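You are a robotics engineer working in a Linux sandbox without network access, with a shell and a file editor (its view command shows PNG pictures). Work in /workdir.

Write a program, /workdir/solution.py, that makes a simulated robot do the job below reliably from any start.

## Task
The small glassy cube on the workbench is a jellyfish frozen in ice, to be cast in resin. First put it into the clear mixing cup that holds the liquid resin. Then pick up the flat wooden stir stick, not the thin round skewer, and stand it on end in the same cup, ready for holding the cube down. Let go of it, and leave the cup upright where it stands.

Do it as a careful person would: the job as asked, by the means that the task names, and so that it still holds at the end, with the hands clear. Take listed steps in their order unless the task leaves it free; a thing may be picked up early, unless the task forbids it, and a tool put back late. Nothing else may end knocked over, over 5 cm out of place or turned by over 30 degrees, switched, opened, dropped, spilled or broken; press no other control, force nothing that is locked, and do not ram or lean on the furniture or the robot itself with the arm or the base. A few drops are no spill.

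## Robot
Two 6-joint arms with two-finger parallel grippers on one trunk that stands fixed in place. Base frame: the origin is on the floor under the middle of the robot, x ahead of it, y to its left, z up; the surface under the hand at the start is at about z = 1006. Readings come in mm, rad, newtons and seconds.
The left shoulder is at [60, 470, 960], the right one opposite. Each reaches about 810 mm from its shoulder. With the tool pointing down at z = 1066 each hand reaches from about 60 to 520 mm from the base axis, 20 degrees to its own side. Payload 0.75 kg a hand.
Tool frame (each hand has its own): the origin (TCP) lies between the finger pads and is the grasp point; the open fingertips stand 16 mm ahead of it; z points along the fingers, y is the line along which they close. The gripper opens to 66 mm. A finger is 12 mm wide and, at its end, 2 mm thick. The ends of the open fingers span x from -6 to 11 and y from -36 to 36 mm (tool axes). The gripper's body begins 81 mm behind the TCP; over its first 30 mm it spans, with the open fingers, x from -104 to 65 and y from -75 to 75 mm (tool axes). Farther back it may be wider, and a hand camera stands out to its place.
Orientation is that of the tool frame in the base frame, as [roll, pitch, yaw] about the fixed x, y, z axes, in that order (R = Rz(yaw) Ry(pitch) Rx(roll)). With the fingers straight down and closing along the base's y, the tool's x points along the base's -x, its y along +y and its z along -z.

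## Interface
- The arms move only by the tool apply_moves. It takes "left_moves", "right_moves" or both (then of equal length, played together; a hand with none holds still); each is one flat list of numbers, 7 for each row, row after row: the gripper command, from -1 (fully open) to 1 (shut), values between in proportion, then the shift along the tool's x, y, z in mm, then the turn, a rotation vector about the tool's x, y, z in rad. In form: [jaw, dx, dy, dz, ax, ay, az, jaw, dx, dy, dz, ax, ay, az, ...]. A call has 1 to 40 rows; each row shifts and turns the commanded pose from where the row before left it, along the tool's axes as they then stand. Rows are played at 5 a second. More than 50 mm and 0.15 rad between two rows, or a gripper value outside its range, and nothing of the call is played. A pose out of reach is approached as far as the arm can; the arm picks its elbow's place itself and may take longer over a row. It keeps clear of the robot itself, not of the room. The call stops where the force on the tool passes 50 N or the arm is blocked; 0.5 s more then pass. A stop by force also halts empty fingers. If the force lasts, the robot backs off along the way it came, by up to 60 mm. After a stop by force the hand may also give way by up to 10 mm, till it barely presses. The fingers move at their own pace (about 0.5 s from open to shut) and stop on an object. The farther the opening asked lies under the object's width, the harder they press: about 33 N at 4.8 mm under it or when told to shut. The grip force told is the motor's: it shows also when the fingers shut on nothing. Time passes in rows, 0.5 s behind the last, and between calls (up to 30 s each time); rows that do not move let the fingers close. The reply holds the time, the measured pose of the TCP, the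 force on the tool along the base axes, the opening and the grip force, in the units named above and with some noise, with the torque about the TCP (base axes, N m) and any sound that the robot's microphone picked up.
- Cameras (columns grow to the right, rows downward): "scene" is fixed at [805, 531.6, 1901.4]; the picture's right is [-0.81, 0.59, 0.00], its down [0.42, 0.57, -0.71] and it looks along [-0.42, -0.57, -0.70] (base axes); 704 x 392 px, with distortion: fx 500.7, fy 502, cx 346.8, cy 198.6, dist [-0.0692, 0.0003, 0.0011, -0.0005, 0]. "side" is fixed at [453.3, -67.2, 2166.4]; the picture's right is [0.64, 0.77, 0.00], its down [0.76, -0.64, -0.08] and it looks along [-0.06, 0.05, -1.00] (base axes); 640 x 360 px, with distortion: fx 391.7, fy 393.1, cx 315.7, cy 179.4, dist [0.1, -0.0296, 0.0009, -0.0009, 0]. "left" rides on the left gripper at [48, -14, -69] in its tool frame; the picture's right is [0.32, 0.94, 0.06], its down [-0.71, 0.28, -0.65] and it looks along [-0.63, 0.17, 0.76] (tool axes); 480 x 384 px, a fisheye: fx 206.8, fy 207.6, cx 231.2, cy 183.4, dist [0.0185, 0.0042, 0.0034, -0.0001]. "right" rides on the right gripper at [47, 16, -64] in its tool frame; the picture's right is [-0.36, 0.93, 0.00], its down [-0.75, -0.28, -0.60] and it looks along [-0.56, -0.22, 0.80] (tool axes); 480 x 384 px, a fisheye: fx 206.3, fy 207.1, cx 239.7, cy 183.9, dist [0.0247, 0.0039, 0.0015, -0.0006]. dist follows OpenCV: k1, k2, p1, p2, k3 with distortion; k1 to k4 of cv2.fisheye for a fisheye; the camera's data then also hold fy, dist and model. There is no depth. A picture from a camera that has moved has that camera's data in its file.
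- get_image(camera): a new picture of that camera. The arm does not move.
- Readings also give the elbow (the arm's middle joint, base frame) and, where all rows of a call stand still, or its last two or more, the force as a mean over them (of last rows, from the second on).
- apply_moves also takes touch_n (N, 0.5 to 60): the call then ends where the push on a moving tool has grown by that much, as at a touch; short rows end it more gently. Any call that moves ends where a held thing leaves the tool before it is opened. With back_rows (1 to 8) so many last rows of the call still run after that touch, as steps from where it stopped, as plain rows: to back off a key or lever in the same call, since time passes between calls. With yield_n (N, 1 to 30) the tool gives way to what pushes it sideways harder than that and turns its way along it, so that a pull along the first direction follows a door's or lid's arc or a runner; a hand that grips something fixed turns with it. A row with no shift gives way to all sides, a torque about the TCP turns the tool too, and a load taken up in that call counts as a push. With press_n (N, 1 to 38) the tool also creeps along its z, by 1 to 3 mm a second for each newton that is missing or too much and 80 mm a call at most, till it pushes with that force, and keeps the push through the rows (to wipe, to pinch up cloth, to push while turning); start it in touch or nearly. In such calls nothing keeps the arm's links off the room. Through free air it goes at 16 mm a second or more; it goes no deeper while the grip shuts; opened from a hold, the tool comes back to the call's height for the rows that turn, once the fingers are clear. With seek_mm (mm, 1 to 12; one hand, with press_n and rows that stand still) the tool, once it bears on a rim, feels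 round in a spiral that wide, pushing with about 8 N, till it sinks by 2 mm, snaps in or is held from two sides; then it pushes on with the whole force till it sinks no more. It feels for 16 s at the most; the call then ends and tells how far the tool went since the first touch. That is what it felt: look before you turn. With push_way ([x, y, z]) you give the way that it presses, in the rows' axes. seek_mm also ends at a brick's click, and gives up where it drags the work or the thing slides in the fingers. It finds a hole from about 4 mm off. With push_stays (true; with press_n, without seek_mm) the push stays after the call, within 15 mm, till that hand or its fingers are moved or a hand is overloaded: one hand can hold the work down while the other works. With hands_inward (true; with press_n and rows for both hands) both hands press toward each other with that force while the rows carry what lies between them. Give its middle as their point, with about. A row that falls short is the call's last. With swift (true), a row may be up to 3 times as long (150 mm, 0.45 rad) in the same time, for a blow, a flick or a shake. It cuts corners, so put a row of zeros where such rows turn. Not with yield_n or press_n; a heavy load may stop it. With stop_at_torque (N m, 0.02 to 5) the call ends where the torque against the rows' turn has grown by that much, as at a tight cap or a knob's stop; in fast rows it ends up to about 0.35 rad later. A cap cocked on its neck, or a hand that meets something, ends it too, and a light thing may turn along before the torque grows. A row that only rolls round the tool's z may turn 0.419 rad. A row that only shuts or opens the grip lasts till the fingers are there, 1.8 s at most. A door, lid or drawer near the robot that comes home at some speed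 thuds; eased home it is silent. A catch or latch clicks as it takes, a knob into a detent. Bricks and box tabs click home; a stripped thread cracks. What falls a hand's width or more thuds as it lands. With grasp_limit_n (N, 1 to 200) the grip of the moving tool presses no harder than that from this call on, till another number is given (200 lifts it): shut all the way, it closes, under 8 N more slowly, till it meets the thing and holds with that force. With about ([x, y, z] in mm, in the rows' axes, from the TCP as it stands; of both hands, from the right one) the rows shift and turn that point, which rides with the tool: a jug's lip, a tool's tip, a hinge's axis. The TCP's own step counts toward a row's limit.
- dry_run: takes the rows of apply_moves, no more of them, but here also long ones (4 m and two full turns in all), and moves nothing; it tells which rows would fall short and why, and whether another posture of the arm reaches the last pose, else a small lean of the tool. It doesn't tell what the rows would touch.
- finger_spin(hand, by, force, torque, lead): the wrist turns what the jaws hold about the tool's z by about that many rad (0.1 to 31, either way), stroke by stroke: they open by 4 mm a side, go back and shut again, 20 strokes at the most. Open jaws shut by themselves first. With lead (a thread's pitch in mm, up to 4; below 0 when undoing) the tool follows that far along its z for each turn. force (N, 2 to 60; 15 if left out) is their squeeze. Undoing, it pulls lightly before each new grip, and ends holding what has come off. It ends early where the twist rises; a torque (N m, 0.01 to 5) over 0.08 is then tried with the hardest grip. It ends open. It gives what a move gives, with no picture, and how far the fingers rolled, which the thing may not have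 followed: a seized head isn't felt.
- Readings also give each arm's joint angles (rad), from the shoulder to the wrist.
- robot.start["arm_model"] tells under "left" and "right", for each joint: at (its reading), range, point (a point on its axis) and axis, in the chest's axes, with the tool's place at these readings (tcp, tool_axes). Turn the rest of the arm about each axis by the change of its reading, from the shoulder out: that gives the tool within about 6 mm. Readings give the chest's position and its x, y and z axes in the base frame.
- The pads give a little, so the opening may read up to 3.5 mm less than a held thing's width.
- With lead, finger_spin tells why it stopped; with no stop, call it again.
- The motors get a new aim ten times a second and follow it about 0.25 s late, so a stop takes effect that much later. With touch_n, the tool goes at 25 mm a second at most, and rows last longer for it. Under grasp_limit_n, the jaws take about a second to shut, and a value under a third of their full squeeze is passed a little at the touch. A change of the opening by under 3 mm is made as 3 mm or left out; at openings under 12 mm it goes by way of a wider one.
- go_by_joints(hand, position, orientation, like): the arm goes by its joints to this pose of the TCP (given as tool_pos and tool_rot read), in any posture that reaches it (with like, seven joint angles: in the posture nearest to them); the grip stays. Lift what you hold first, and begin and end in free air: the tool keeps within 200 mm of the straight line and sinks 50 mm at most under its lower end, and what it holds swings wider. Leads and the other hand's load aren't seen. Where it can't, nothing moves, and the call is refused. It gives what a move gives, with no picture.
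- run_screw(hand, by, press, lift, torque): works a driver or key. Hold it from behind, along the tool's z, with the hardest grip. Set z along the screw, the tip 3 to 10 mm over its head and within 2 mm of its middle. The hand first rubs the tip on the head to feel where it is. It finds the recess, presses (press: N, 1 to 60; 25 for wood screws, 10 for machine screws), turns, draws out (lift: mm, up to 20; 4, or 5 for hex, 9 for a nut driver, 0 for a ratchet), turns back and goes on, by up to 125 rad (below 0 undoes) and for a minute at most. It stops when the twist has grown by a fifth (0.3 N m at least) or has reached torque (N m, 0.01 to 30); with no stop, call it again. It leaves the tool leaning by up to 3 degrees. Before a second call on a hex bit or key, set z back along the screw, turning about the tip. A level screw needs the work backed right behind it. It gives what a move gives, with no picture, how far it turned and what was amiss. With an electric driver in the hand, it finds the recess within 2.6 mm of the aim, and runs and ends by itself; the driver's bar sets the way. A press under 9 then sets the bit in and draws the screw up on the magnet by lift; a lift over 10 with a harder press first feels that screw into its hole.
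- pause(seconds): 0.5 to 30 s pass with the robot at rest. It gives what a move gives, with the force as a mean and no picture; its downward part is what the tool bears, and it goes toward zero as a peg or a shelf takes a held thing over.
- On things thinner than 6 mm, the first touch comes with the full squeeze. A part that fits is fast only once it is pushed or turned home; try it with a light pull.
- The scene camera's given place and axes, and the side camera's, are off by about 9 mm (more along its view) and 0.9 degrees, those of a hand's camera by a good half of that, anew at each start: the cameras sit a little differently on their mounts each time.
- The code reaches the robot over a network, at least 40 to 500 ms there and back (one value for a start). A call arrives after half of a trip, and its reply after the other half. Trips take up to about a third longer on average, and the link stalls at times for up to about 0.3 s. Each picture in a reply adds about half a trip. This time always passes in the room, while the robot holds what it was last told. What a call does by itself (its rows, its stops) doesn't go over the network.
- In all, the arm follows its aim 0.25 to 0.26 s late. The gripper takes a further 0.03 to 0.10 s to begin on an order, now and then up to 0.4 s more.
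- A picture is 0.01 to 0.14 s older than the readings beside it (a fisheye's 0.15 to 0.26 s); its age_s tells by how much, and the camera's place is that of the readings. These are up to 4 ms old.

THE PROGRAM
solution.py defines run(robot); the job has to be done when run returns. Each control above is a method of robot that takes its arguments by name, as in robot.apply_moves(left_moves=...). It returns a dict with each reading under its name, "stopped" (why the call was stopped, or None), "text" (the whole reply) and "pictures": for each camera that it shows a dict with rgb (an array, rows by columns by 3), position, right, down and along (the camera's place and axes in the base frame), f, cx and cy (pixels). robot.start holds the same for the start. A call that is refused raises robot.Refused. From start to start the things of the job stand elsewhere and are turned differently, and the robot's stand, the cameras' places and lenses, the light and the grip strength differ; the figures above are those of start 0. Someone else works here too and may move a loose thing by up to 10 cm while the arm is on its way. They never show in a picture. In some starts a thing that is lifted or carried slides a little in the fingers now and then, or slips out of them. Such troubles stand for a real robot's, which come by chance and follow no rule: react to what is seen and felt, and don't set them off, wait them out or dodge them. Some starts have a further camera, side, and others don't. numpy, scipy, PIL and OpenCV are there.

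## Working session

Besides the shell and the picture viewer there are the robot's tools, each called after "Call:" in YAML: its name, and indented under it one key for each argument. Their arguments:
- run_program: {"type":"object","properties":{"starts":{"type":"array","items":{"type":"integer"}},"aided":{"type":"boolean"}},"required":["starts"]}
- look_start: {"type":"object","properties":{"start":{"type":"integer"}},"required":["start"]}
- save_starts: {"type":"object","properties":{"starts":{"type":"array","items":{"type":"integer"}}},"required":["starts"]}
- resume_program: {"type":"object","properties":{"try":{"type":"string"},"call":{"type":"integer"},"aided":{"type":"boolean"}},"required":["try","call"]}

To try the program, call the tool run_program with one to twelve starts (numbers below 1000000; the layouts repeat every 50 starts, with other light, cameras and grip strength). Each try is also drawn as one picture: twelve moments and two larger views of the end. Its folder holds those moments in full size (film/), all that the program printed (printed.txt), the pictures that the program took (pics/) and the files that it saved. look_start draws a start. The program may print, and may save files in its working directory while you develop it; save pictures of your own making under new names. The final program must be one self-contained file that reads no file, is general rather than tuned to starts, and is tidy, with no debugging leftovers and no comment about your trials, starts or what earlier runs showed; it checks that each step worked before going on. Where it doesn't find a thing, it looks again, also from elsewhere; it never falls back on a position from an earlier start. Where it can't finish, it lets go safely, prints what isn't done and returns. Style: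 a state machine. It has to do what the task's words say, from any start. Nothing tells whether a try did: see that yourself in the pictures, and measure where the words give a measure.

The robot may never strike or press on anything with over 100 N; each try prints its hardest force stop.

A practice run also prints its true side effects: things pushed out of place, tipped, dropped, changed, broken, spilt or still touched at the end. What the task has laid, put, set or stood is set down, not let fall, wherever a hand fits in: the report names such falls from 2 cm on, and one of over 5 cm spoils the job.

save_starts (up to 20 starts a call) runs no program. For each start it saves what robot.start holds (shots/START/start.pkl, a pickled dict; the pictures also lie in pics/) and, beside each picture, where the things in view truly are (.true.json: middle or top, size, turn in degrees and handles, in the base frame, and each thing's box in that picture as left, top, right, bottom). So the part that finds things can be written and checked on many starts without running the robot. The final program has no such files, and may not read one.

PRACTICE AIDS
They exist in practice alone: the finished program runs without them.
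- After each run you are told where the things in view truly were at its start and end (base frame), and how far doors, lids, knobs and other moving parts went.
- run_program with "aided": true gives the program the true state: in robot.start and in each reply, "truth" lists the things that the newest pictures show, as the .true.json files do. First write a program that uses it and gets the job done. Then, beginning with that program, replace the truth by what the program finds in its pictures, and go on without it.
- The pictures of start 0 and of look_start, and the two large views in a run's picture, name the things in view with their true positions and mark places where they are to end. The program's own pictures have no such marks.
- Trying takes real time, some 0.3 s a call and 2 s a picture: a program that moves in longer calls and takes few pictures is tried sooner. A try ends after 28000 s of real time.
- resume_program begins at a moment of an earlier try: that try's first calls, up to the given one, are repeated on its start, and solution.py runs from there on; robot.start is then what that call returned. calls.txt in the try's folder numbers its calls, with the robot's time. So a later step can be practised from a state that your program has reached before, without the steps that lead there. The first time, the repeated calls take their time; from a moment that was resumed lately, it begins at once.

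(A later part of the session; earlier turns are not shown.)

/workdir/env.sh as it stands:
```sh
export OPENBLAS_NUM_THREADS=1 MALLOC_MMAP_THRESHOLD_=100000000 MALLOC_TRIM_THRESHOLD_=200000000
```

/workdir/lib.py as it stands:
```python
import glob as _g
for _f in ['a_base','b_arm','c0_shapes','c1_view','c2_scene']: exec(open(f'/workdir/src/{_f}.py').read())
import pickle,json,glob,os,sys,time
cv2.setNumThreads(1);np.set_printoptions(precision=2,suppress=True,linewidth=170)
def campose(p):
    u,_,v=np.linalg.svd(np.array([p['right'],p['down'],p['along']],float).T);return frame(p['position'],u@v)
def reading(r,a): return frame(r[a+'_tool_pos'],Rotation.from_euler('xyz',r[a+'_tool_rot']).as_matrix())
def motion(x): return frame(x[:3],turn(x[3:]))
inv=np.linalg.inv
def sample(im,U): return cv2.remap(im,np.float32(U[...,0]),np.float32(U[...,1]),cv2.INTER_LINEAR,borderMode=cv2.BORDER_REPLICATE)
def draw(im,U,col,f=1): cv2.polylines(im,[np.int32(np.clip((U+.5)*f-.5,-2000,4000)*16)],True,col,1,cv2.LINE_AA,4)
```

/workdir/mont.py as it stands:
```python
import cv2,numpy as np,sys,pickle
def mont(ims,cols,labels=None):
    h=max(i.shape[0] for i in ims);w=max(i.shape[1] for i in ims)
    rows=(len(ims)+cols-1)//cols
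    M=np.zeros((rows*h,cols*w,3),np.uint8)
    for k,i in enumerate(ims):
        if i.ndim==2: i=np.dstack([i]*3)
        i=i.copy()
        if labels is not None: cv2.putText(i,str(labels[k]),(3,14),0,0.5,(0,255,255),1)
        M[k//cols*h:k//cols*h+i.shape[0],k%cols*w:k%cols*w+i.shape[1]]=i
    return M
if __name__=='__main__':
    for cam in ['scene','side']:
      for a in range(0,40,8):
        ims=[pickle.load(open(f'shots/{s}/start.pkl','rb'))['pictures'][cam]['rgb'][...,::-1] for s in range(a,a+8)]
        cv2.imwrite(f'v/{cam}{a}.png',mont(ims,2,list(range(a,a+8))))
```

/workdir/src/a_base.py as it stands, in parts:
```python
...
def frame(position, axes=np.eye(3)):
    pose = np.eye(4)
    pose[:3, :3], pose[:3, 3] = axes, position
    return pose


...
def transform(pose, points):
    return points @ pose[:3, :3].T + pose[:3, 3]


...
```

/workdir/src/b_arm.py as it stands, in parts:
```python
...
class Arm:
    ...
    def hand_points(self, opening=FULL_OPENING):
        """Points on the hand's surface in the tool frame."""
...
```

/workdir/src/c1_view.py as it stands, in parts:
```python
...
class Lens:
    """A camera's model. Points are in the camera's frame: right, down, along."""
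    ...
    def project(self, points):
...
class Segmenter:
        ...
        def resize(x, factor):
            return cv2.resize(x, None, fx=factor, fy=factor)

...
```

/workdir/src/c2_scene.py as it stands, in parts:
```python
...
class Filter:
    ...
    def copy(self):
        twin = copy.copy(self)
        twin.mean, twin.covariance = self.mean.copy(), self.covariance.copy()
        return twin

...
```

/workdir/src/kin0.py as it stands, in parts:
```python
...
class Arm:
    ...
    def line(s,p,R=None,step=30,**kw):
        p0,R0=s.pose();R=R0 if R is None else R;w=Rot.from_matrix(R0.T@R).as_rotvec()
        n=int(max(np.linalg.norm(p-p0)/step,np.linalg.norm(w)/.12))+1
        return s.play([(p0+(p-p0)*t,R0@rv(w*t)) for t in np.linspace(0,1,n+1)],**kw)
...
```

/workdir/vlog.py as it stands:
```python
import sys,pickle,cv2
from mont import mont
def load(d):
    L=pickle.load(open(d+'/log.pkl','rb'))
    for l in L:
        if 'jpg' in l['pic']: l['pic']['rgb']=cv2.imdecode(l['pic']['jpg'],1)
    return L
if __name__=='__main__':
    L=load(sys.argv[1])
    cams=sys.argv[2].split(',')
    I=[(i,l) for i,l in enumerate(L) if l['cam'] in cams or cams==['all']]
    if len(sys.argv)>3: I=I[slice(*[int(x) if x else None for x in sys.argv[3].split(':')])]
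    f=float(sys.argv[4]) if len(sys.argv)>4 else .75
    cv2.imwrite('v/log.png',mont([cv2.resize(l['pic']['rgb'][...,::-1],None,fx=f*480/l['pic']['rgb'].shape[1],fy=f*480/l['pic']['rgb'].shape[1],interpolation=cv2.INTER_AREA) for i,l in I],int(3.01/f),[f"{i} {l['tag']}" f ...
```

```bash
cd /workdir && cat src/c1_view.py src/c2_scene.py
```

```text
# ---------------------------------------------------------------- pictures

class Lens:
    """A camera's model. Points are in the camera's frame: right, down, along."""

    def __init__(self, picture):
        self.focal = np.array([picture["f"], picture.get("fy", picture["f"])])
        self.centre = np.array([picture["cx"], picture["cy"]])
        self.distortion = picture.get("dist", np.zeros(5))
        self.fisheye = picture.get("model") == "fisheye"
        self.extent = np.array(picture["rgb"].shape[1::-1])

    def project(self, points):
        if self.fisheye:
            radius = np.hypot(points[:, 0], points[:, 1]) + 1e-9
            angle = np.arctan2(radius, points[:, 2])
            gain = np.polyval([*self.distortion[::-1], 1], np.minimum(angle, 1.5) ** 2)
            return points[:, :2] * (angle * gain / radius)[:, None] * self.focal + self.centre
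        k1, k2, p1, p2, k3 = self.distortion
        flat = np.clip(points[:, :2] / np.maximum(points[:, 2:], 1), -5, 5)
        square = np.minimum((flat ** 2).sum(1), 1.5)
        gain = np.polyval([k3, k2, k1, 1], square) + 2 * flat @ [p2, p1]
        return (flat * gain[:, None] + np.outer(square, [p2, p1])) * self.focal + self.centre

    def outline(self, points, spacing=3.0):
        """Weights that mix a convex body's corners into points all round its silhouette."""
        rays, nearness = unit(points), 1 / np.linalg.norm(points, axis=1)
        axis = unit(rays.mean(0))
        for _ in range(12):
            widest = rays[np.argmin(rays @ axis)]
            if widest @ axis > 0.15:
                break
            axis = unit(axis + 0.15 * widest)
        right = unit(np.array([axis[2], 0, -axis[0]]))
        flat = rays @ np.c_[right, np.cross(axis, right)] / np.maximum(rays @ axis, 0.02)[:, None]
        hull = cv2.convexHull(np.float32(100 * flat), returnPoints=False).ravel()
        hull = np.r_[hull, hull[0]]
        marks = np.r_[0, np.cumsum(np.linalg.norm(np.diff(rays[hull], axis=0), axis=1))]
        count = int(np.clip(marks[-1] * self.focal[0] / spacing, 16, 160))
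        along = np.interp((np.arange(count) + 0.5) / count * marks[-1], marks, np.arange(len(hull)))
        weights = np.zeros((count, len(points)))
        weights[np.arange(count), hull[along.astype(int)]] = 1 - along % 1
        weights[np.arange(count), hull[along.astype(int) + 1]] += along % 1
        return weights * nearness / (weights @ nearness)[:, None]


def outward_normals(pixels):
    tangents = np.roll(pixels, -1, 0) - np.roll(pixels, 1, 0)
    return unit(tangents[:, ::-1] * [1, -1])


def differ(first, second):
    """Whether two grey pictures differ by more than their grain."""
    change = first - second
    usual, large = np.percentile(np.abs(change - np.median(change)), [50, 99.5])
    return large > 6 * usual + 0.7


class Segmenter:
    """A small U-Net. For each channel it gives a mask at half the picture's resolution.

    The things' masks are whole silhouettes, grown by MARGIN; "mouth" is the cup's opening;
    "hidden" is the robot and the fisheye's black border; "low" and "tall" are the
    footprints of other things, FOOTPRINT_HEIGHT above the bench.
    """

    CHANNELS = ("cube", "stick", "cup", "mouth", "tin", "hidden", "low", "tall")
    WIDTHS = (32, 32, 48, 48, 48)
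    MARGIN = 1.0   # px
    FOOTPRINT_HEIGHT = 15.0

    def __init__(self):
        widths = self.WIDTHS
        chain = [12, *np.repeat(widths, 2), *widths[-3::-1], widths[0], len(self.CHANNELS)]
        data, self.layers = io.BytesIO(zlib.decompress(base64.b64decode(WEIGHTS))), []
        for inputs, outputs in zip(chain, chain[1:]):
            scale, bias = np.frombuffer(data.read(8 * outputs), "<f4").reshape(2, outputs)
            kernel = np.frombuffer(data.read(9 * inputs * outputs), np.int8).reshape(3, 3, inputs, outputs)
            self.layers.append((kernel * scale, bias))

    def masks(self, rgb):
        layers = iter(self.layers)

        def convolve(x, least=0):
            kernel, bias = next(layers)
            padded = np.pad(x, ((1, 1), (1, 1), (0, 0)))
            return np.maximum(bias + sum(padded[i:i + len(x), j:j + x.shape[1]] @ kernel[i, j]
                                         for i, j in np.ndindex(3, 3)), least)

        def resize(x, factor):
            return cv2.resize(x, None, fx=factor, fy=factor)

        rows, columns, _ = rgb.shape
        x = np.pad(rgb, ((0, -rows % 32), (0, -columns % 32), (0, 0)))
        x = np.float32(1.5 * np.log(x / max(np.percentile(rgb[::4, ::4], 80), 20) + 0.2))
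        x, skips = np.dstack([x[i::2, j::2] for i, j in np.ndindex(2, 2)]), []
        for _ in self.WIDTHS:
            x = convolve(resize(x, 0.5) if skips else x)
            x = x + convolve(x)
            skips.append(x)
        for skip in skips[-2::-1]:
            x = convolve(resize(x, 2) + skip)
        chances = 1 / (1 + np.exp(-convolve(x, least=-20)[:rows // 2, :columns // 2]))
        return dict(zip(self.CHANNELS, cv2.split(chances)))


class View:
    """What the network sees in one picture. Positions in it are full-size pixels."""

    def __init__(self, camera, picture, masks):
        self.camera, self.lens, self.masks = camera, Lens(picture), masks
        self.pose = camera_pose(picture)
        masks["clear"] = np.float32(ndimage.binary_erosion(masks["hidden"] < 0.4, iterations=2))

    def read(self, channel, pixels):
        """A mask's values at a two-dimensional array of positions."""
        return cv2.remap(self.masks[channel], np.float32(pixels / 2 - 0.25), None, cv2.INTER_LINEAR)

    def has(self, channel):
        return (self.masks[channel] * self.masks["clear"]).max() > 0.5

    def shows(self, channel, pixels):
        return self.read(channel, pixels) * self.read("clear", pixels)

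    def filled(self, outline, border=0):
        corners = (outline + 0.2 * outward_normals(outline)) / 2 - 0.25 + border
        canvas = np.zeros(np.add(self.masks["clear"].shape, 2 * border), np.float32)
        return cv2.fillPoly(canvas, [np.int32(np.round(16 * corners))], 1.0, shift=4)

    def compare(self, channel, outline):
        """The share of a silhouette that is in clear view, and how well the mask overlaps that part."""
        expected = self.filled(outline) * self.masks["clear"]
        seen = self.masks[channel] * self.masks["clear"] * cv2.dilate(expected, np.ones((21, 21)))
        share = min(4 * expected.sum() / max(cv2.contourArea(np.float32(outline)), 60), 1.0)
        return share, np.minimum(expected, seen).sum() / max(np.maximum(expected, seen).sum(), 10)

    def best_shift(self, channel, outline, covariance, reach=24):
        """The shift that lays a silhouette on its mask, given how uncertain its position is."""
        gain = np.pad((2 * self.masks[channel] - 0.8) * self.masks["clear"], 2 * reach)
        template = self.filled(outline, reach)
        x, y, width, height = cv2.boundingRect(np.uint8(template))
        if width == 0:
            return np.zeros(2)
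        score = cv2.matchTemplate(gain[y:y + height + 2 * reach, x:x + width + 2 * reach],
                                  template[y:y + height, x:x + width], cv2.TM_CCORR).ravel()
        shifts = 2.0 * np.mgrid[-reach:reach + 1, -reach:reach + 1][::-1].reshape(2, -1).T
        oddness = (shifts @ np.linalg.inv(covariance + 4 * np.eye(2)) * shifts).sum(1)
        return shifts[np.argmax(score / max(score.max(), 10) - 0.02 * oddness)]

    def edges(self, channel, outline, normals, reach):
        """How far along each normal the mask's nearest edge lies (inf if none), and its steepness."""
        steps = np.arange(-reach, reach + 1.0)
        rays = outline[:, None] + (steps[:, None] + Segmenter.MARGIN) * normals[:, None]
        profile = self.read(channel, rays)
        drop = np.maximum(-np.diff(profile), 1e-3)
        crossed = (profile[:, :-1] >= 0.5) & (profile[:, 1:] < 0.5)
        if channel != "hidden":
            clear = self.read("clear", rays) > 0.9
            crossed &= clear[:, 1:] & clear[:, [reach]]
        offsets = np.where(crossed, steps[:-1] + (profile[:, :-1] - 0.5) / drop, np.inf)
        nearest = np.arange(len(outline)), np.abs(offsets).argmin(1)
        return offsets[nearest], drop[nearest]


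# ---------------------------------------------------------------- estimation

Measurement = namedtuple("Measurement", "values slopes noise")   # values = slopes @ unknowns + noise
Outline = namedtuple("Outline", "channel pixels slopes usable pixels_per_mm")
Fit = namedtuple("Fit", "filter measurement share overlap")
Blob = namedtuple("Blob", "votes middle heading")


class Filter:
    """A Kalman filter over named groups of unknowns."""

    def __init__(self, spreads):
        ends = np.cumsum([len(spread) for spread in spreads.values()])
        self.slots = dict(zip(spreads, np.split(np.arange(ends[-1]), ends)))
        self.mean = np.zeros(ends[-1])
        self.covariance = np.diag(np.concatenate(list(spreads.values())) ** 2.0)
        self.strain = 0.0     # how far the last update moved the mean, in squared deviations
        self.surprise = 0.0   # -2 log of the last measurement's likelihood

    def __getitem__(self, group):
        return self.mean[self.slots[group]]

    def __setitem__(self, group, values):
        self.mean[self.slots[group]] = values

    def copy(self):
        twin = copy.copy(self)
        twin.mean, twin.covariance = self.mean.copy(), self.covariance.copy()
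        return twin

    def drift(self, group, spread, keep=1.0):
        """Keep this share of a group's values, and let them change by about spread."""
        slot = self.slots[group]
        self.mean[slot] *= keep
        self.covariance[slot] *= keep
        self.covariance[:, slot] *= keep
        self.covariance[slot, slot] += np.square(spread)

    def linearise(self, function, groups):
        """The value of a function of the mean, and its slopes with respect to these groups."""
        value = function()
        slopes = np.zeros((*value.shape, len(self.mean)))
        for i in np.concatenate([self.slots[group] for group in groups]):
            if self.covariance[i, i] > 0:
                self.mean[i] += 1e-4
                slopes[..., i] = (function() - value) / 1e-4
                self.mean[i] -= 1e-4
        return value, slopes

    def updated(self, measurement):
        values, slopes, noise = measurement
        cross = slopes @ self.covariance
        root = np.linalg.cholesky(cross @ slopes.T + noise)
        white = linalg.solve_triangular(root, np.c_[values - slopes @ self.mean, cross], lower=True)
        miss, gain = white[:, 0], white[:, 1:]
        result = self.copy()
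        result.mean += miss @ gain
        result.covariance -= gain.T @ gain
        result.strain = linalg.solve_triangular(root.T, miss) @ slopes @ (miss @ gain)
        result.surprise = miss @ miss + 2 * np.log(root.diagonal()).sum()
        return result


class Clutter:
    """A map of the other things on the bench. Near, steep and recent views count most."""

    CELL = 4.0
    KINDS = {"low": (33.0, 0.0), "tall": (141.0, 7.0)}   # height, and margin round the footprint
    NOOK = cv2.getStructuringElement(cv2.MORPH_ELLIPSE, (7, 7))   # smaller gaps count as taken

    def __init__(self, low, high):
        self.grid = level_grid(low, high, self.CELL)
        self.weight = np.zeros(self.grid.shape[:2])
        self.votes = dict.fromkeys(self.KINDS, 0.0)
        self.room = dict.fromkeys(self.KINDS, self.weight + 200)   # signed distance to the footprints

    def add(self, view, pixels, eye):
        """Take in a view, given the cells' pixels in it and the camera's x, y and height over them."""
        weight = view.read("clear", pixels) * (1 - view.read("tin", pixels)) * (1 - view.read("cube", pixels))
        weight *= (400 * eye[2] / ((self.grid - eye) ** 2).sum(2)) ** 2
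        keep = 1 - np.minimum(weight, 0.4)
        self.weight = keep * self.weight + weight
        for kind in self.KINDS:
            self.votes[kind] = keep * self.votes[kind] + weight * view.read(kind, pixels)
            taken = np.uint8(self.votes[kind] > 0.45 * self.weight + 0.02)
            taken = cv2.morphologyEx(taken, cv2.MORPH_CLOSE, self.NOOK)
            outside, inside = (cv2.distanceTransform(cells, cv2.DIST_L2, 5) for cells in (1 - taken, taken))
            self.room[kind] = self.CELL * np.minimum(outside - inside + taken - 0.5, 50)

    def distance(self, points, bench):
        """How far each point is from the nearest of these things; below zero inside one."""
        cells = (points - self.grid[0, 0]).T[:2] / self.CELL
        gaps = []
        for kind, (height, margin) in self.KINDS.items():
            aside = ndimage.map_coordinates(self.room[kind], cells, order=1, cval=200) - margin
            gaps.append(np.maximum(aside, points[:, 2] - bench - height))
        return np.min(gaps, axis=0)


class Scene:
    """What is known about the bench, the things, the cameras and the hands.

    A thing's place is "bench", "cup", the name of the hand that holds it, or None while it
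    is not found. Its unknowns, like those of a camera or a hand, are a shift and a rotation
    vector; the spreads below are given in that order.
    """

    CAMERA_ERROR = np.array([5.0, 5.0, 9.5, 0.009, 0.009, 0.009])
    JOINT_OFFSETS = np.array([0.014, 0.008, 0.008, 0.045, 0.022, 0.03])
    HAND_ERROR = np.array([3.2, 3.2, 3.2, 0.014, 0.014, 0.014])   # beyond what the offsets explain
    CREPT = np.array([0.8, 0.8, 0, 0, 0, 0.01])                   # on the bench, from look to look
    PUSHED = np.array([40.0, 40.0, 0, 0, 0, 0.4])                 # on the bench, all at once
    PROPPED = np.array([0, 0, 6.0, 0.06, 0.06, 0])                # after a fall, by what it lies on
    SLID = np.array([7.0, 0.5, 7.0, 0.02, 0.25, 0.03])            # between the fingers, all at once
    MOST_STRAIN = 40.0

    def __init__(self, arms, cameras):
        self.arms = arms
        spreads = {"bench": [40.0], "scale": [0.05]}
        for name in USUAL_SIZE:
            spreads.update({name: np.zeros(6), name + " size": [0.012, 0.012, 0.015]})
        for name in cameras:
            spreads[name + " camera"] = (0.65 if name in arms else 1.0) * self.CAMERA_ERROR
        for name in arms:
            spreads.update({name: self.HAND_ERROR, name + " joints": self.JOINT_OFFSETS})
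        self.filter = Filter(spreads)
        self.filter["bench"] = min(arm.reading[2, 3] for arm in arms.values()) - 150
        self.last_joints = {name: arm.joints for name, arm in arms.items()}
        # The joints' offsets turn a hand in any posture, but shift it only as it leaves the first one.
        self.zeroed = {name: np.r_[arm.jacobian[:3], np.zeros((3, 6))] for name, arm in arms.items()}
        shoulders = np.array([arm.shoulder[:2] for arm in arms.values()])
        self.clutter = Clutter(shoulders.min(0) + [60, -400], shoulders.max(0) + [850, 400])
        self.place, self.axes = dict.fromkeys(USUAL_SIZE), {}
< truncated lines 298-315 >
...m.reading, motion + self.filter[name])

    def camera(self, view):
        arm = self.arms.get(view.camera)
        given = self.hand(arm.name) @ arm.bracket if arm else view.pose
        return given @ displaced(np.eye(4), self.filter[view.camera + " camera"])

    def held(self, name):
        """A thing's pose against its place, such as the hand that holds it."""
        unknowns = self.filter[name]
        return frame(unknowns[:3], np.eye(3) if name in TAPER else turn(unknowns[3:]) @ self.axes[name])

    def pose(self, name):
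        if self.place[name] in self.arms:
            return self.hand(self.place[name]) @ self.held(name)
        return shifted(self.held(name), (self.bench + self.size(name)[2] / 2) * UP)

    def on_bench(self, points):
        """Whether the bench is known to be under all these points."""
        hull = cv2.convexHull(np.float32(self.spots))
        return all(cv2.pointPolygonTest(hull, (x, y), True) > -15 for x, y, _ in points)

    # ---- what happens between looks

    def put(self, name, place, pose, spread):
        """Start anew with a thing's pose, given against its place."""
        self.place[name], self.axes[name] = place, pose[:3, :3]
        self.filter.drift(name, spread, keep=0)
        self.filter[name] = np.r_[pose[:3, 3], 0, 0, 0]

    def grip(self, name, arm):
        """The fingers have shut on a thing, and so squared and centred it."""
        held = np.linalg.solve(self.hand(arm.name), self.pose(name))
        side = held[:3, np.abs(held[1, :3]).argmax()]
        axes = turn(np.cross(side, [0, np.sign(side[1]), 0])) @ held[:3, :3]
        self.put(name, arm.name, frame(held[:3, 3] * [1, 0, 1], axes), [2.5, 0.8, 2.5, 0.04, 0.1, 0.04])

    def release(self, name):
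        """The fingers let go of a thing inside the cup."""
        self.place[name] = "cup"
        self.released.add(name)

    def lose(self, name):
        """A thing has left the fingers by itself; the cube may now lie on any face."""
        self.place[name] = None
        self.fallen.add(name)
        if name == "cube":
            self.filter.drift("cube size", 0.1)

    def let_time_pass(self):
        for name, arm in self.arms.items():
            change = min(0.14 + 0.35 * np.linalg.norm(arm.joints - self.last_joints[name]), 0.8)
            self.filter.drift(name, change * self.HAND_ERROR, keep=np.sqrt(1 - change ** 2))
            self.last_joints[name] = arm.joints
        self.filter.drift("bench", 0.3)
        for name, place in self.place.items():
            self.filter.drift(name, 0.15 * self.SLID if place in self.arms else self.CREPT)
            self.filter.drift(name + " size", 0.002)

    # ---- fitting shapes to masks

    def pixels(self, view, points):
        local = transform(np.linalg.inv(self.camera(view)), points.reshape(-1, 3))
        return view.lens.project(local).reshape(*points.shape[:-1], 2)

    def silhouette(self, view, name):
        corners = SHAPES[name] * self.size(name)
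        local = transform(np.linalg.solve(self.camera(view), self.pose(name)), corners)
        return view.lens.project(view.lens.outline(local) @ local)

    def outlines(self, view, name):
        """Where a thing, or the view's own "fingers", should show, and how that depends on the unknowns."""
        groups, lens = {view.camera + " camera"}, view.lens
        if name == "fingers":
            bodies = [("hidden", finger_wedge(self.arms[view.camera].opening, sign)) for sign in (-1, 1)]
        else:
            bodies = [(part, SHAPES[part]) for part in (("cup", "mouth") if name == "cup" else (name,))]
            groups |= {"bench", "scale", name, name + " size"}
            groups |= {hand + part for hand in self.arms for part in ("", " joints")
                       if hand in (view.camera, self.place[name])}

        def to_camera():
            body = self.hand(view.camera) if name == "fingers" else self.pose(name) * [*self.size(name), 1]
            return np.linalg.solve(self.camera(view), body)

        matrix, slopes = self.filter.linearise(to_camera, groups)
        for channel, corners in bodies:
            local = lens.outline(transform(matrix, corners)) @ corners
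            points = transform(matrix, local)
            pixels = lens.project(points)
            per_mm = 100 * np.stack([lens.project(points + step) - pixels for step in np.eye(3) / 100], -1)
            usable = local[:, 2] > (-10 if name == "fingers" else -np.inf)
            yield Outline(channel, pixels, per_mm @ (local @ slopes[:3, :3] + slopes[:3, 3:]).swapaxes(0, 1),
                          usable, lens.focal[0] / np.linalg.norm(points, axis=1))

    def rough_measurement(self, view, name):
        """The shift of a thing's whole silhouette onto its mask."""
        outline = next(self.outlines(view, name))
        clear = view.read("clear", outline.pixels[None])[0]
        slopes = np.average(outline.slopes, axis=0, weights=clear + 1e-3)
        shift = view.best_shift(name, outline.pixels, slopes @ self.filter.covariance @ slopes.T)
        return Measurement(shift + slopes @ self.filter.mean, slopes, np.eye(2))

    def edge_measurement(self, view, name, reach):
        """The distances from a thing's outlines to the edges of its masks, up to reach pixels."""
        parts = []
        for outline in self.outlines(view, name):
            normals = outward_normals(outline.pixels)
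            offsets, steepness = view.edges(outline.channel, outline.pixels, normals, reach)
            errors = np.hypot(0.13 / steepness, 0.3 * outline.pixels_per_mm)
            errors *= np.hypot(1, 3 * offsets / reach)   # a far edge may well be the wrong one
            rows = np.c_[offsets, errors, normals, np.einsum("ni,nij->nj", normals, outline.slopes)]
            parts.append(rows[np.isfinite(offsets) & outline.usable])
        offsets, errors, normals, slopes = np.split(np.vstack(parts), [1, 2, 4], axis=1)
        if len(offsets) < 6:
            return None
        # Neighbouring points err alike, and a whole mask may be a little shifted, swollen or shrunk.
        noise = np.diag(errors[:, 0] ** 2) * max(len(offsets) / 16, 1) + 0.1 * (normals @ normals.T + 1)
        return Measurement(offsets[:, 0] + slopes @ self.filter.mean, slopes, noise)

    def align(self, view, name, prior):
        """Fit a thing to one view, starting from prior; the estimate itself stays as it is."""
        estimate, self.filter = self.filter, prior
        if name != "fingers":
            self.filter = prior.updated(self.rough_measurement(view, name))
        share = overlap = 0.0
        for reach in (20, 12, 7, 4, 4):
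            measurement = self.edge_measurement(view, name, reach)
            self.filter = prior.updated(measurement) if measurement else prior
        if measurement and name != "fingers":
            share, overlap = view.compare(name, self.silhouette(view, name))
        fit, self.filter = Fit(self.filter, measurement, share, overlap), estimate
        return fit

    # ---- finding and following things

    def blob(self, views, name, grid):
        """The strongest sign of a thing on a grid over the bench; each view has one vote."""
        _, width, height = self.size(name)
        points = grid + (self.bench + height / 2) * UP
        votes = sum(view.shows(name, self.pixels(view, points)) for view in views)
        votes = cv2.GaussianBlur(votes, (0, 0), 0.2 * width / np.linalg.norm(grid[1, 0] - grid[0, 0]))
        labels, _ = ndimage.label(votes >= 0.6 * votes.max(), np.ones((3, 3)))
        cells = grid[labels == labels.flat[votes.argmax()]]
        spread = cells - cells.mean(0)
        return Blob(votes.max(), cells.mean(0), heading_of(np.linalg.eigh(spread.T @ spread)[1][:, 2]))

    def guess_bench(self, views):
        """Take the height at which the views agree best on where the things are."""
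        heights = min(arm.reading[2, 3] for arm in self.arms.values()) - np.arange(150, 650, 12.0)
        grid, votes = self.clutter.grid[::3, ::3], []
        for height in heights:
            self.filter["bench"] = height
            votes.append(sum(self.blob(views, name, grid).votes for name in USUAL_SIZE))
        self.filter["bench"] = heights[np.argmax(ndimage.gaussian_filter1d(votes, 1.5))]

    def votes_in_cup(self, views, name):
        """How many views show the cube afloat in the cup, or the stick rising steeply out of it."""
        width, _, height = self.size("cup")
        if name == "cube":
            probes = (ring(1, 0, 8) * np.c_[[0, 10, 20]][:, None]).reshape(-1, 1, 3) + ring(5, 0, 4)
            probes = np.vstack([probes + (FLOATING_HEIGHT + rise) * height * UP
                                for rise in (-0.15, -0.05, 0.05)])
        else:
            feet = np.vstack([ring(share * width, 0, 8) for share in (0.1, 0.35)])
            ways = unit(ring(0.47 * width, height, 48)[:, None] - feet)
            lengths = np.linspace(0.7, 0.95, 6) * self.size("stick")[0]
            probes = (feet[:, None] + lengths[:, None] * ways[:, :, None]).reshape(-1, len(lengths), 3)
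        probes = probes + self.pose("cup")[:3, 3] - height / 2 * UP
        return sum(view.shows(name, self.pixels(view, probes)).mean(1) for view in views).max()

    def jolts(self, view, name):
        """Guesses at how a thing has moved, if it has."""
        if self.place[name] in self.arms:
            return [np.array([0, 0, 0, 0, pitch, 0]) for pitch in (0, -0.3, 0.3)]
        spot = self.held(name)[:3, 3]
        blob = self.blob([view], name, spot + level_grid((-200, -200), (200, 200), 5))
        askew = (blob.heading - heading_of(self.held(name)[:, 0]) + np.pi / 2) % np.pi - np.pi / 2
        angles = {"cube": (-0.5, 0.5), "stick": (askew,)}.get(name, (0,))
        return [np.r_[blob.middle - spot, angle * UP] for angle in angles if blob.votes > 0.4]

    def agreement(self, views, name):
        """Above zero if the views show the thing where it is thought to be, below if they miss it there."""
        matches = [view.compare(name, self.silhouette(view, name)) for view in views]
        return sum(share * (overlap - 0.3) for share, overlap in matches)

    def refine(self, views, name):
        """Take in each view that shows the thing about where it was. Tells whether any does."""
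        before = self.filter
        for view in views:
            fit = self.align(view, name, self.filter)
            if fit.overlap > 0.45 and fit.filter.strain < self.MOST_STRAIN:
                self.filter = fit.filter
        return self.filter is not before

    def jump(self, view, name, evidence):
        """Move the thing all at once, if the view gives this much evidence. Tells whether it does."""
        steady, fits = self.filter, []
        for jolt in self.jolts(view, name):
            loose = steady.copy()
            loose.drift(name, self.SLID if self.place[name] in self.arms else self.PUSHED)
            loose[name] += jolt
            fits.append(self.align(view, name, loose))
        fit = max(fits, key=lambda fit: fit.overlap, default=None)
        if (fit and fit.share > 0.35 and fit.overlap > 0.6
                and steady.updated(fit.measurement).surprise > fit.filter.surprise + evidence):
            self.filter = fit.filter
        return self.filter is not steady

    def track(self, views, name, evidence):
        """Take the thing to have stayed or moved, as suits the views better. Tells whether it shows."""
        before, options = self.filter, []
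        showing = [view for view in views if view.has(name)]
        if self.refine(showing, name):
            options.append((0.02 - self.agreement(views, name), self.filter))
        for view in showing:
            self.filter = before
            if self.jump(view, name, evidence):
                self.refine([other for other in showing if other is not view], name)
                options.append((-self.agreement(views, name), self.filter))
        self.filter = cheapest(options)[1] if options else before
        return bool(options)

    def fit_on_bench(self, views, name, blob):
        """Take the thing to lie at the blob, if its shape fits there. A fallen stick may be on edge."""
        before, size, fallen = self.filter, self.size(name), name == "stick" and name in self.fallen
        options = [(-0.3, before)]
        for extent in (size, size[[0, 2, 1]]) if fallen else (size,):
            self.filter = before.copy()
            self.filter[name + " size"] += np.log(extent / size)
            self.put(name, "bench", frame(blob.middle, turn(blob.heading * UP)),
                     self.PUSHED + fallen * self.PROPPED)
            if self.track(views, name, -np.inf):
                options.append((-self.agreement(views, name), self.filter))
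        _, self.filter = cheapest(options)
        if self.filter is before:
            self.place[name] = None

    def discover(self, views, name):
        """Look for a thing all over the bench and in the cup. Tells whether it is found."""
        blob, self.place[name] = self.blob(views, name, self.clutter.grid), None
        needed = max(blob.votes + 0.25, 0.75 if name in self.released else 1.5)
        if self.place["cup"] and name not in TAPER and self.votes_in_cup(views, name) > needed:
            self.place[name] = "cup"
        elif blob.votes > 0.6:
            self.fit_on_bench(views, name, blob)
        return bool(self.place[name])

    def follow(self, views, name):
        """Track a thing, and look for it anew if it is gone. Tells whether it shows."""
        if self.place[name]:
            shows = self.track(views, name, evidence=12)
            if self.place[name] in self.arms or self.agreement(views, name) > -0.2:
                return shows
        return self.discover(views, name)

    def observe(self, views):
        """Update everything by pictures of one moment, and tell which things they show."""
        self.let_time_pass()
        for view in views:
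            if view.camera in self.arms and view.camera not in self.place.values():
                fit = self.align(view, "fingers", self.filter)
                if fit.filter.strain < self.MOST_STRAIN:
                    self.filter = fit.filter
        if not self.spots:
            self.guess_bench(views)
        shown = [name for name in ("tin", "cup", "cube", "stick")
                 if self.place[name] != "cup" and self.follow(views, name)]
        for name in shown:
            if self.place[name] == "bench":
                self.spots.extend(transform(self.pose(name), SHAPES[name] * self.size(name))[:, :2])
        plane = (self.bench + Segmenter.FOOTPRINT_HEIGHT) * UP
        for view in views:
            pixels = self.pixels(view, self.clutter.grid + plane)
            self.clutter.add(view, pixels, self.camera(view)[:3, 3] - plane)
        for name, arm in self.arms.items():
            arm.calibrate(self.filter[name + " joints"], self.hand(name))
        return shown
```

```bash
cd /workdir && . ./env.sh && cat > /tmp/v.py <<'EOF'
from lib import *
from mont import mont
from vlog import load
from types import SimpleNamespace as NS
r=NS(start=pickle.load(open('shots/32/start.pkl','rb')));arm=Arm(r,'left')
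ims=[];tt=[]
for d,I in(('runs/041_start632',(59,79)),('runs/041_start782',(83,))):
    L=load(d)
    for i in I:
        e=L[i]['est'];H=transform(e['hand']['left'],arm.hand_points(7))
        for l in L[i-3:i]:
            p=l['pic'];c=l['cam']
            C=(e['hand'][c]@inv(reading(l['read'],c))@campose(p) if c in('left','right') else campose(p))@motion(e['cam'][c])
            U=Lens(p).project(transform(inv(C),H));o=Lens(p).project(transform(inv(C),transform(e['hand']['left'],np.array([[0,0,-90.]]))))[0]
            w=150 if c!='right' else 110;f=450/w
            im=cv2.resize(cv2.getRectSubPix(p['rgb'][...,::-1].copy(),(w,w),tuple(o)),None,fx=f,fy=f,interpolation=cv2.INTER_CUBIC)
            for u in (U-o+w/2)*f: cv2.circle(im,tuple(map(int,u)),1,(0,0,255),-1)
            ims.append(im);tt.append(f'{d[-3:]} {i} {c}')
cv2.imwrite('v/a.png',mont(ims,3,tt))
EOF
python - < /tmp/v.py
```

```text
(no output)
```

View /workdir/v/a.png

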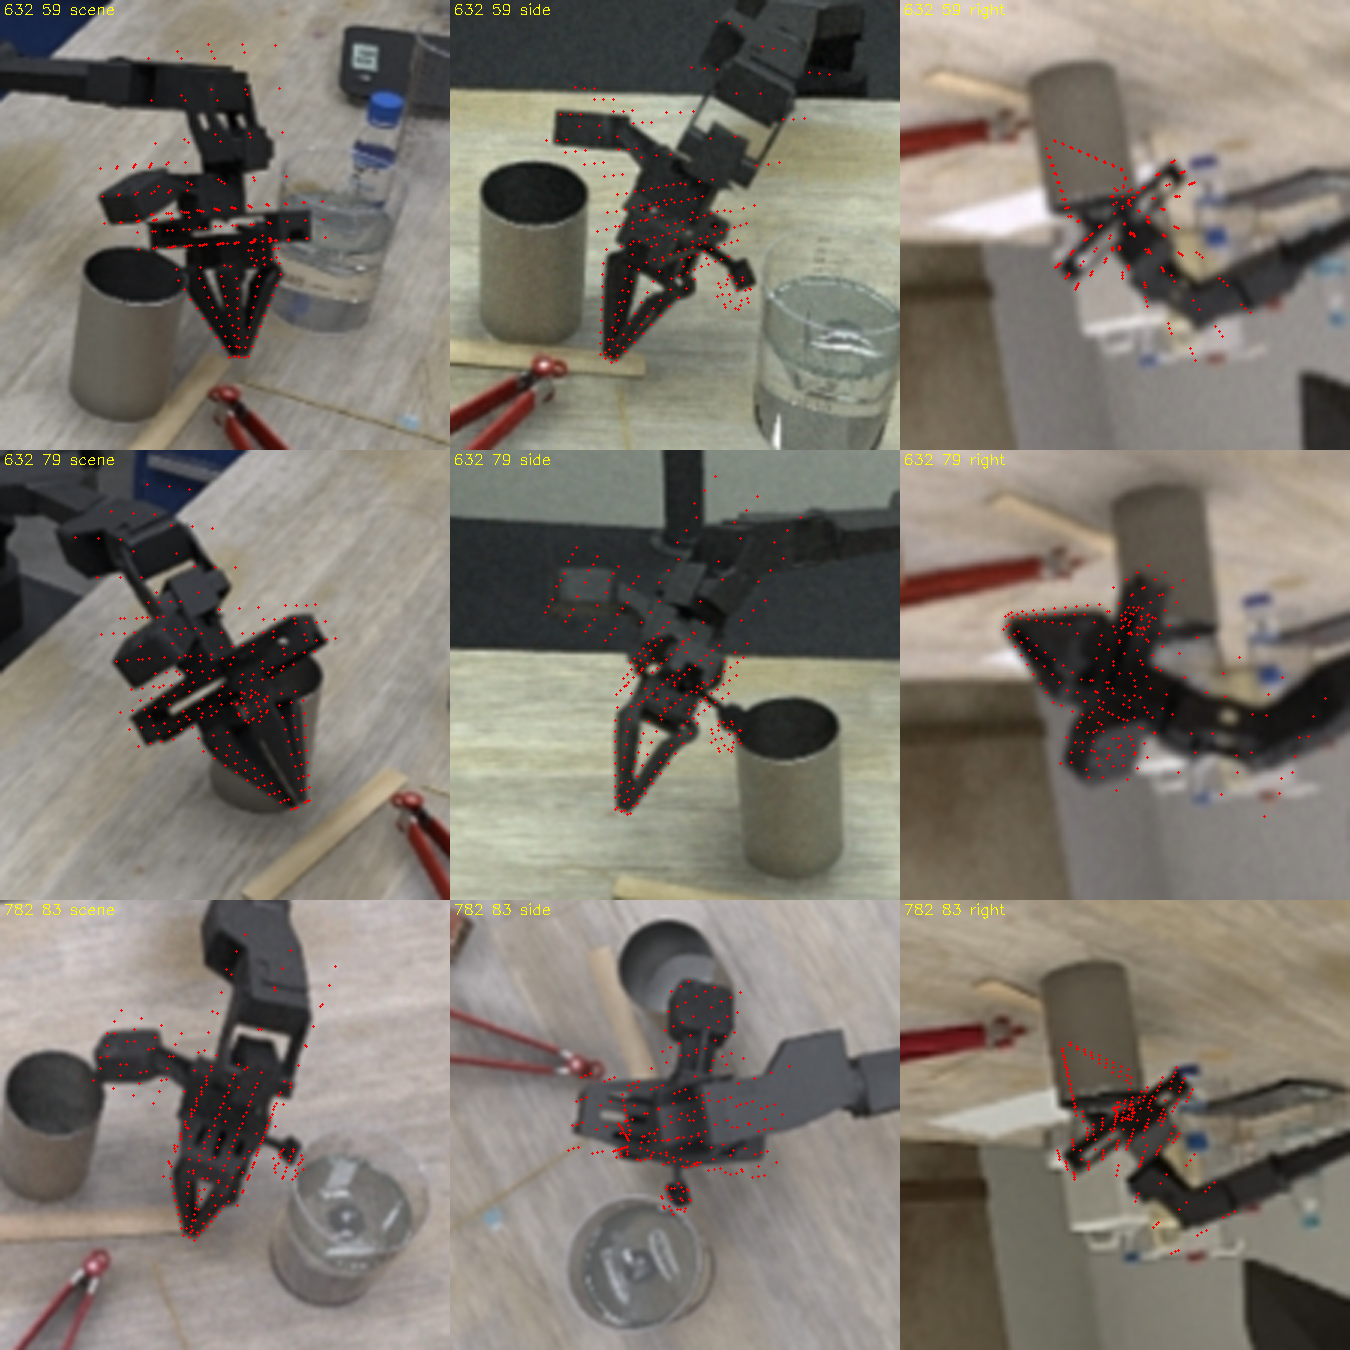

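```bash
cd /workdir && . ./env.sh && cat > carve.py <<'EOF'
from lib import *
from types import SimpleNamespace as NS
from multiprocessing import Pool
G={'tool':np.mgrid[-130:80:3,-96:97:3,-240:25:3].astype('f4'),'cam':np.mgrid[-30:31:1.5,-30:46:1.5,-45:21:1.5].astype('f4')}
def one(f):
    L=pickle.load(open(f,'rb'));V={k:np.zeros(g.shape[1:],'f4') for k,g in G.items()};n=0;seen=set()
    for i,l in enumerate(L):
        e=l.get('est')
        if not e or l['tag'] not in('grip','sweep','carry','approach'): continue
        a=l['cam'];key=(l['tag'],e['place']['cube']=='cup')
        if key in seen: continue
        seen.add(key);H=e['hand'][a];F={'tool':H,'cam':H@inv(reading(l['read'],a))@campose(l['pic'])@motion(e['cam'][a])}
        for m in L[max(i-3,0):i]:
            c=m['cam']
            if c not in('scene','side') or m['tag']!=l['tag']: continue
            p=dict(m['pic']);p['rgb']=cv2.imdecode(p['jpg'],1);C=inv(campose(p)@motion(e['cam'][c]));lens=Lens(p)
            u=lens.project(transform(C@H,np.array([[0,0,-100.]])))[0]
            if (u<55).any() or (u>lens.extent-55).any(): continue
            g=p['rgb'].mean(2).astype('f4');lo,hi=np.percentile(cv2.getRectSubPix(g,(100,100),tuple(u)),[10,75]);dark=np.clip(1.5-2*(g-lo)/(hi-lo),0,1).astype('f4')
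            for k in G:
                U=lens.project(transform((C@F[k]).astype('f4'),G[k].reshape(3,-1).T));V[k]+=sample(dark,U.reshape(len(V[k]),-1,2)).reshape(V[k].shape)
            n+=1
    return V,n
if __name__=='__main__':
    with Pool(2) as p: O=p.map(one,sorted(glob.glob('runs/024*/log.pkl')+glob.glob('runs/029*/log.pkl')+glob.glob('runs/03[189]*/log.pkl')+glob.glob('runs/04*/log.pkl')),1)
    n=sum(o[1] for o in O);print(n);pickle.dump({k:(G[k],sum(o[0][k] for o in O)/n) for k in G},open('carved.pkl','wb'))
EOF
time python carve.py && cat > vcarve.py <<'EOF'
from lib import *
from mont import mont
from types import SimpleNamespace as NS
arm=Arm(NS(start=pickle.load(open('shots/32/start.pkl','rb'))),'left');P=arm.hand_points(7)
ims=[];tt=[]
for k,(g,v) in pickle.load(open('carved.pkl','rb')).items():
    Q=P if k=='tool' else transform(inv(arm.bracket),P);lo=g[:,0,0,0];st=g[0,1,0,0]-lo[0];f=6 if k=='tool' else 10
    if k=='cam': Q=Q[(abs(Q)<40).all(1)]
    for ax in range(3):
        a,b=[i for i in range(3) if i!=ax];m=v.max(ax).T
        im=cv2.applyColorMap(np.uint8(255*np.clip(cv2.resize(m,None,fx=f,fy=f,interpolation=cv2.INTER_CUBIC),0,1)),cv2.COLORMAP_TURBO);px=lambda p,i:int(((p-lo[i])/st+.5)*f)
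        for t in range(-240,100,20 if k=='tool' else 10):
            cv2.line(im,(px(t,a),0),(px(t,a),2000),(90,90,90));cv2.line(im,(0,px(t,b)),(2000,px(t,b)),(90,90,90));cv2.putText(im,str(t),(px(t,a)-10,im.shape[0]-4),0,.35,(255,255,255));cv2.putText(im,str(t),(0,px(t,b)),0,.35,(255,255,255))
        for q in Q: cv2.circle(im,(px(q[a],a),px(q[b],b)),1,(255,255,255),-1)
        ims.append(im);tt.append(f"      {k} {'xyz'[a]}-{'xyz'[b]}")
cv2.imwrite('v/a.png',mont(ims,3,tt))
EOF
python vcarve.py
```

```text
482
real	0m10.454s
user	0m18.879s
sys	0m0.434s
```

View /workdir/v/a.png

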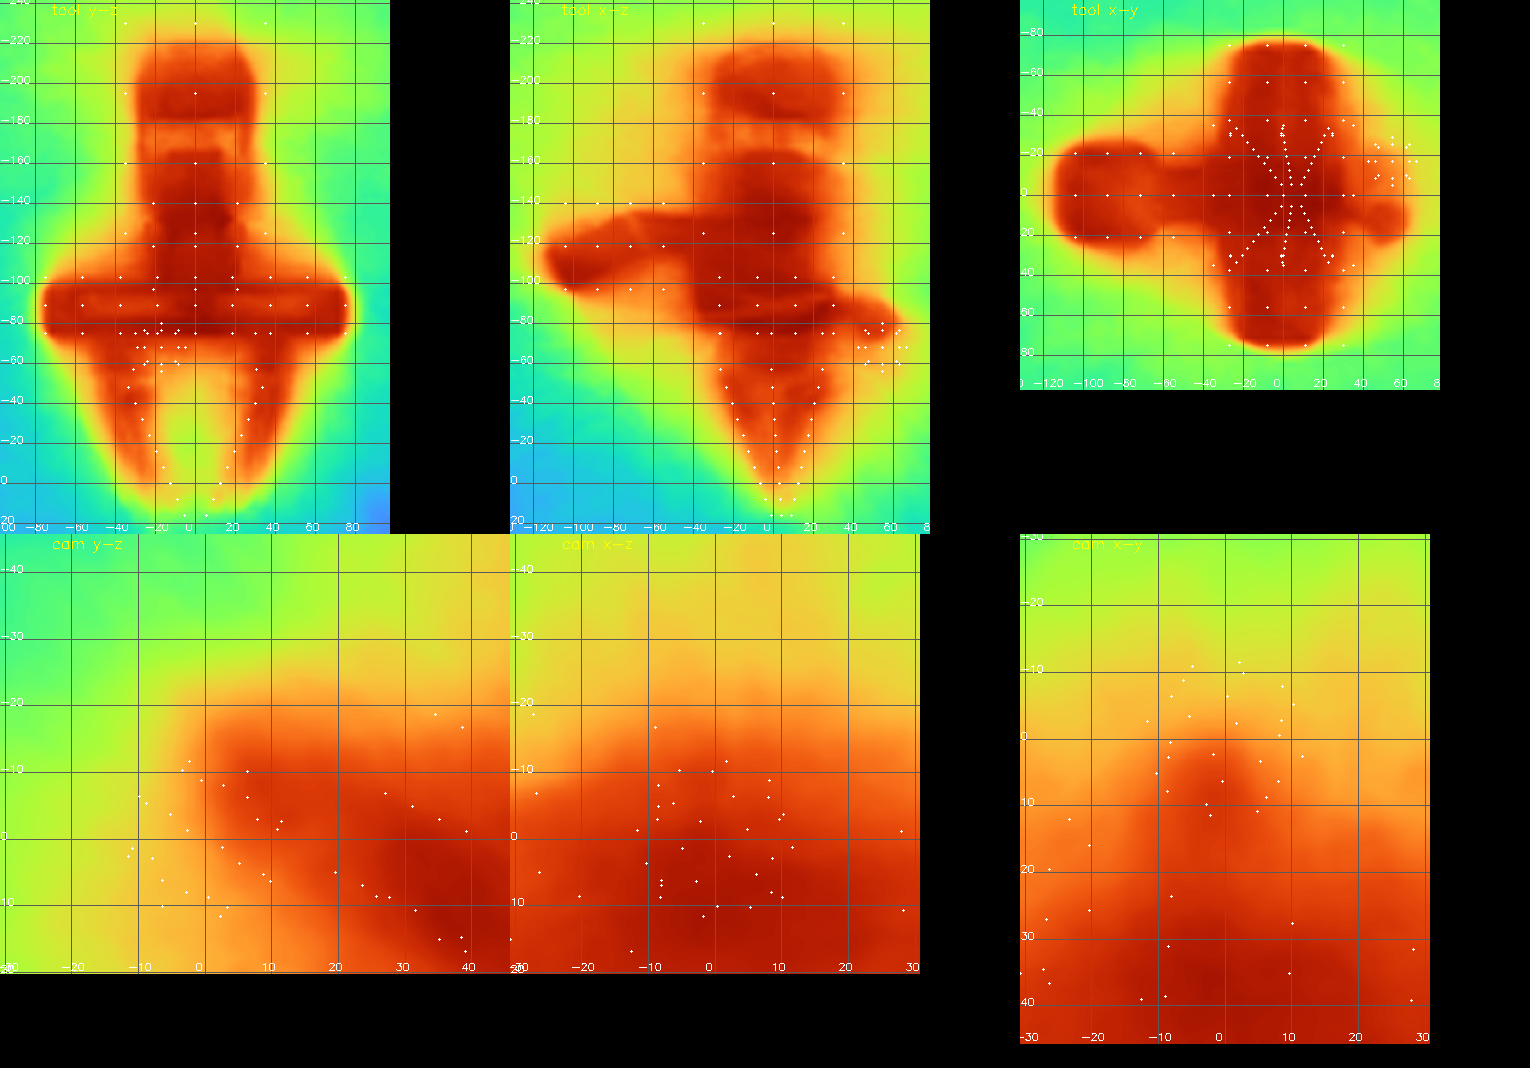

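```bash
cd /workdir && . ./env.sh && cat > /tmp/c2.py <<'EOF'
from lib import *
from mont import mont
from multiprocessing import Pool
g=np.mgrid[15:80:1.5,-40:41:1.5,-115:-45:1.5].astype('f4');K=[(a,m) for a in('left','right') for m in('tool','moved')]
def one(f):
    L=pickle.load(open(f,'rb'));V={k:[np.zeros(g.shape[1:],'f4'),0] for k in K};B={}
    for i,l in enumerate(L):
        e=l.get('est')
        if not e or l['tag'] not in('grip','sweep','carry','approach','lift','choose'): continue
        a=l['cam'];H=e['hand'][a];b=(inv(reading(l['read'],a))@campose(l['pic']))[:3,3];B[a]=b
        F={'tool':H,'moved':H@frame(b-[50,15 if a=='right' else -15,-68])}
        for m in L[max(i-3,0):i]:
            c=m['cam']
            if c not in('scene','side') or m['tag']!=l['tag']: continue
            p=dict(m['pic']);p['rgb']=cv2.imdecode(p['jpg'],1);C=inv(campose(p)@motion(e['cam'][c]));lens=Lens(p)
            u=lens.project(transform(C@H,np.array([[0,0,-100.]])))[0]
            if (u<55).any() or (u>lens.extent-55).any(): continue
            G=p['rgb'].mean(2).astype('f4');lo,hi=np.percentile(cv2.getRectSubPix(G,(100,100),tuple(u)),[10,75]);dark=np.clip(1.5-2*(G-lo)/(hi-lo),0,1).astype('f4')
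            for k in F:
                U=lens.project(transform((C@F[k]).astype('f4'),g.reshape(3,-1).T));V[a,k][0]+=sample(dark,U.reshape(g.shape[1],-1,2)).reshape(g.shape[1:]);V[a,k][1]+=1
    return V,B
with Pool(2) as p: O=p.map(one,sorted(glob.glob('runs/024*/log.pkl')+glob.glob('runs/029*/log.pkl')+glob.glob('runs/03[189]*/log.pkl')+glob.glob('runs/04*/log.pkl')),1)
for a in('left','right'): b=np.array([o[1][a] for o in O if a in o[1]]);print(a,len(b),b.mean(0),b.std(0),b.min(0),b.max(0))
ims=[];tt=[]
for ax in(1,2):
  for k in K:
        v=sum(o[0][k][0] for o in O)/sum(o[0][k][1] for o in O);lo=g[:,0,0,0];st=1.5;f=8
        a,b=[i for i in range(3) if i!=ax];m=v.max(ax).T
        im=cv2.applyColorMap(np.uint8(255*np.clip(cv2.resize(2*m-1,None,fx=f,fy=f,interpolation=cv2.INTER_CUBIC),0,1)),cv2.COLORMAP_TURBO);px=lambda p,i:int(((p-lo[i])/st+.5)*f)
        for t in range(-240,100,10):
            cv2.line(im,(px(t,a),0),(px(t,a),2000),(90,90,90));cv2.line(im,(0,px(t,b)),(2000,px(t,b)),(90,90,90));cv2.putText(im,str(t),(px(t,a)-10,im.shape[0]-4),0,.35,(255,255,255));cv2.putText(im,str(t),(0,px(t,b)),0,.35,(255,255,255))
        ims.append(im);tt.append(f"      {k} {'xyz'[a]}-{'xyz'[b]}")
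cv2.imwrite('v/a.png',mont(ims,4,tt))
EOF
python - < /tmp/c2.py
```

```text
left 36 [ 49.95 -12.8  -67.4 ] [3.12 3.64 1.95] [ 44.77 -18.69 -70.48] [ 56.83  -6.15 -63.9 ]
right 56 [ 51.48  13.4  -65.04] [3.51 3.8  1.82] [ 44.31   7.01 -68.19] [ 57.58  19.52 -61.72]
```

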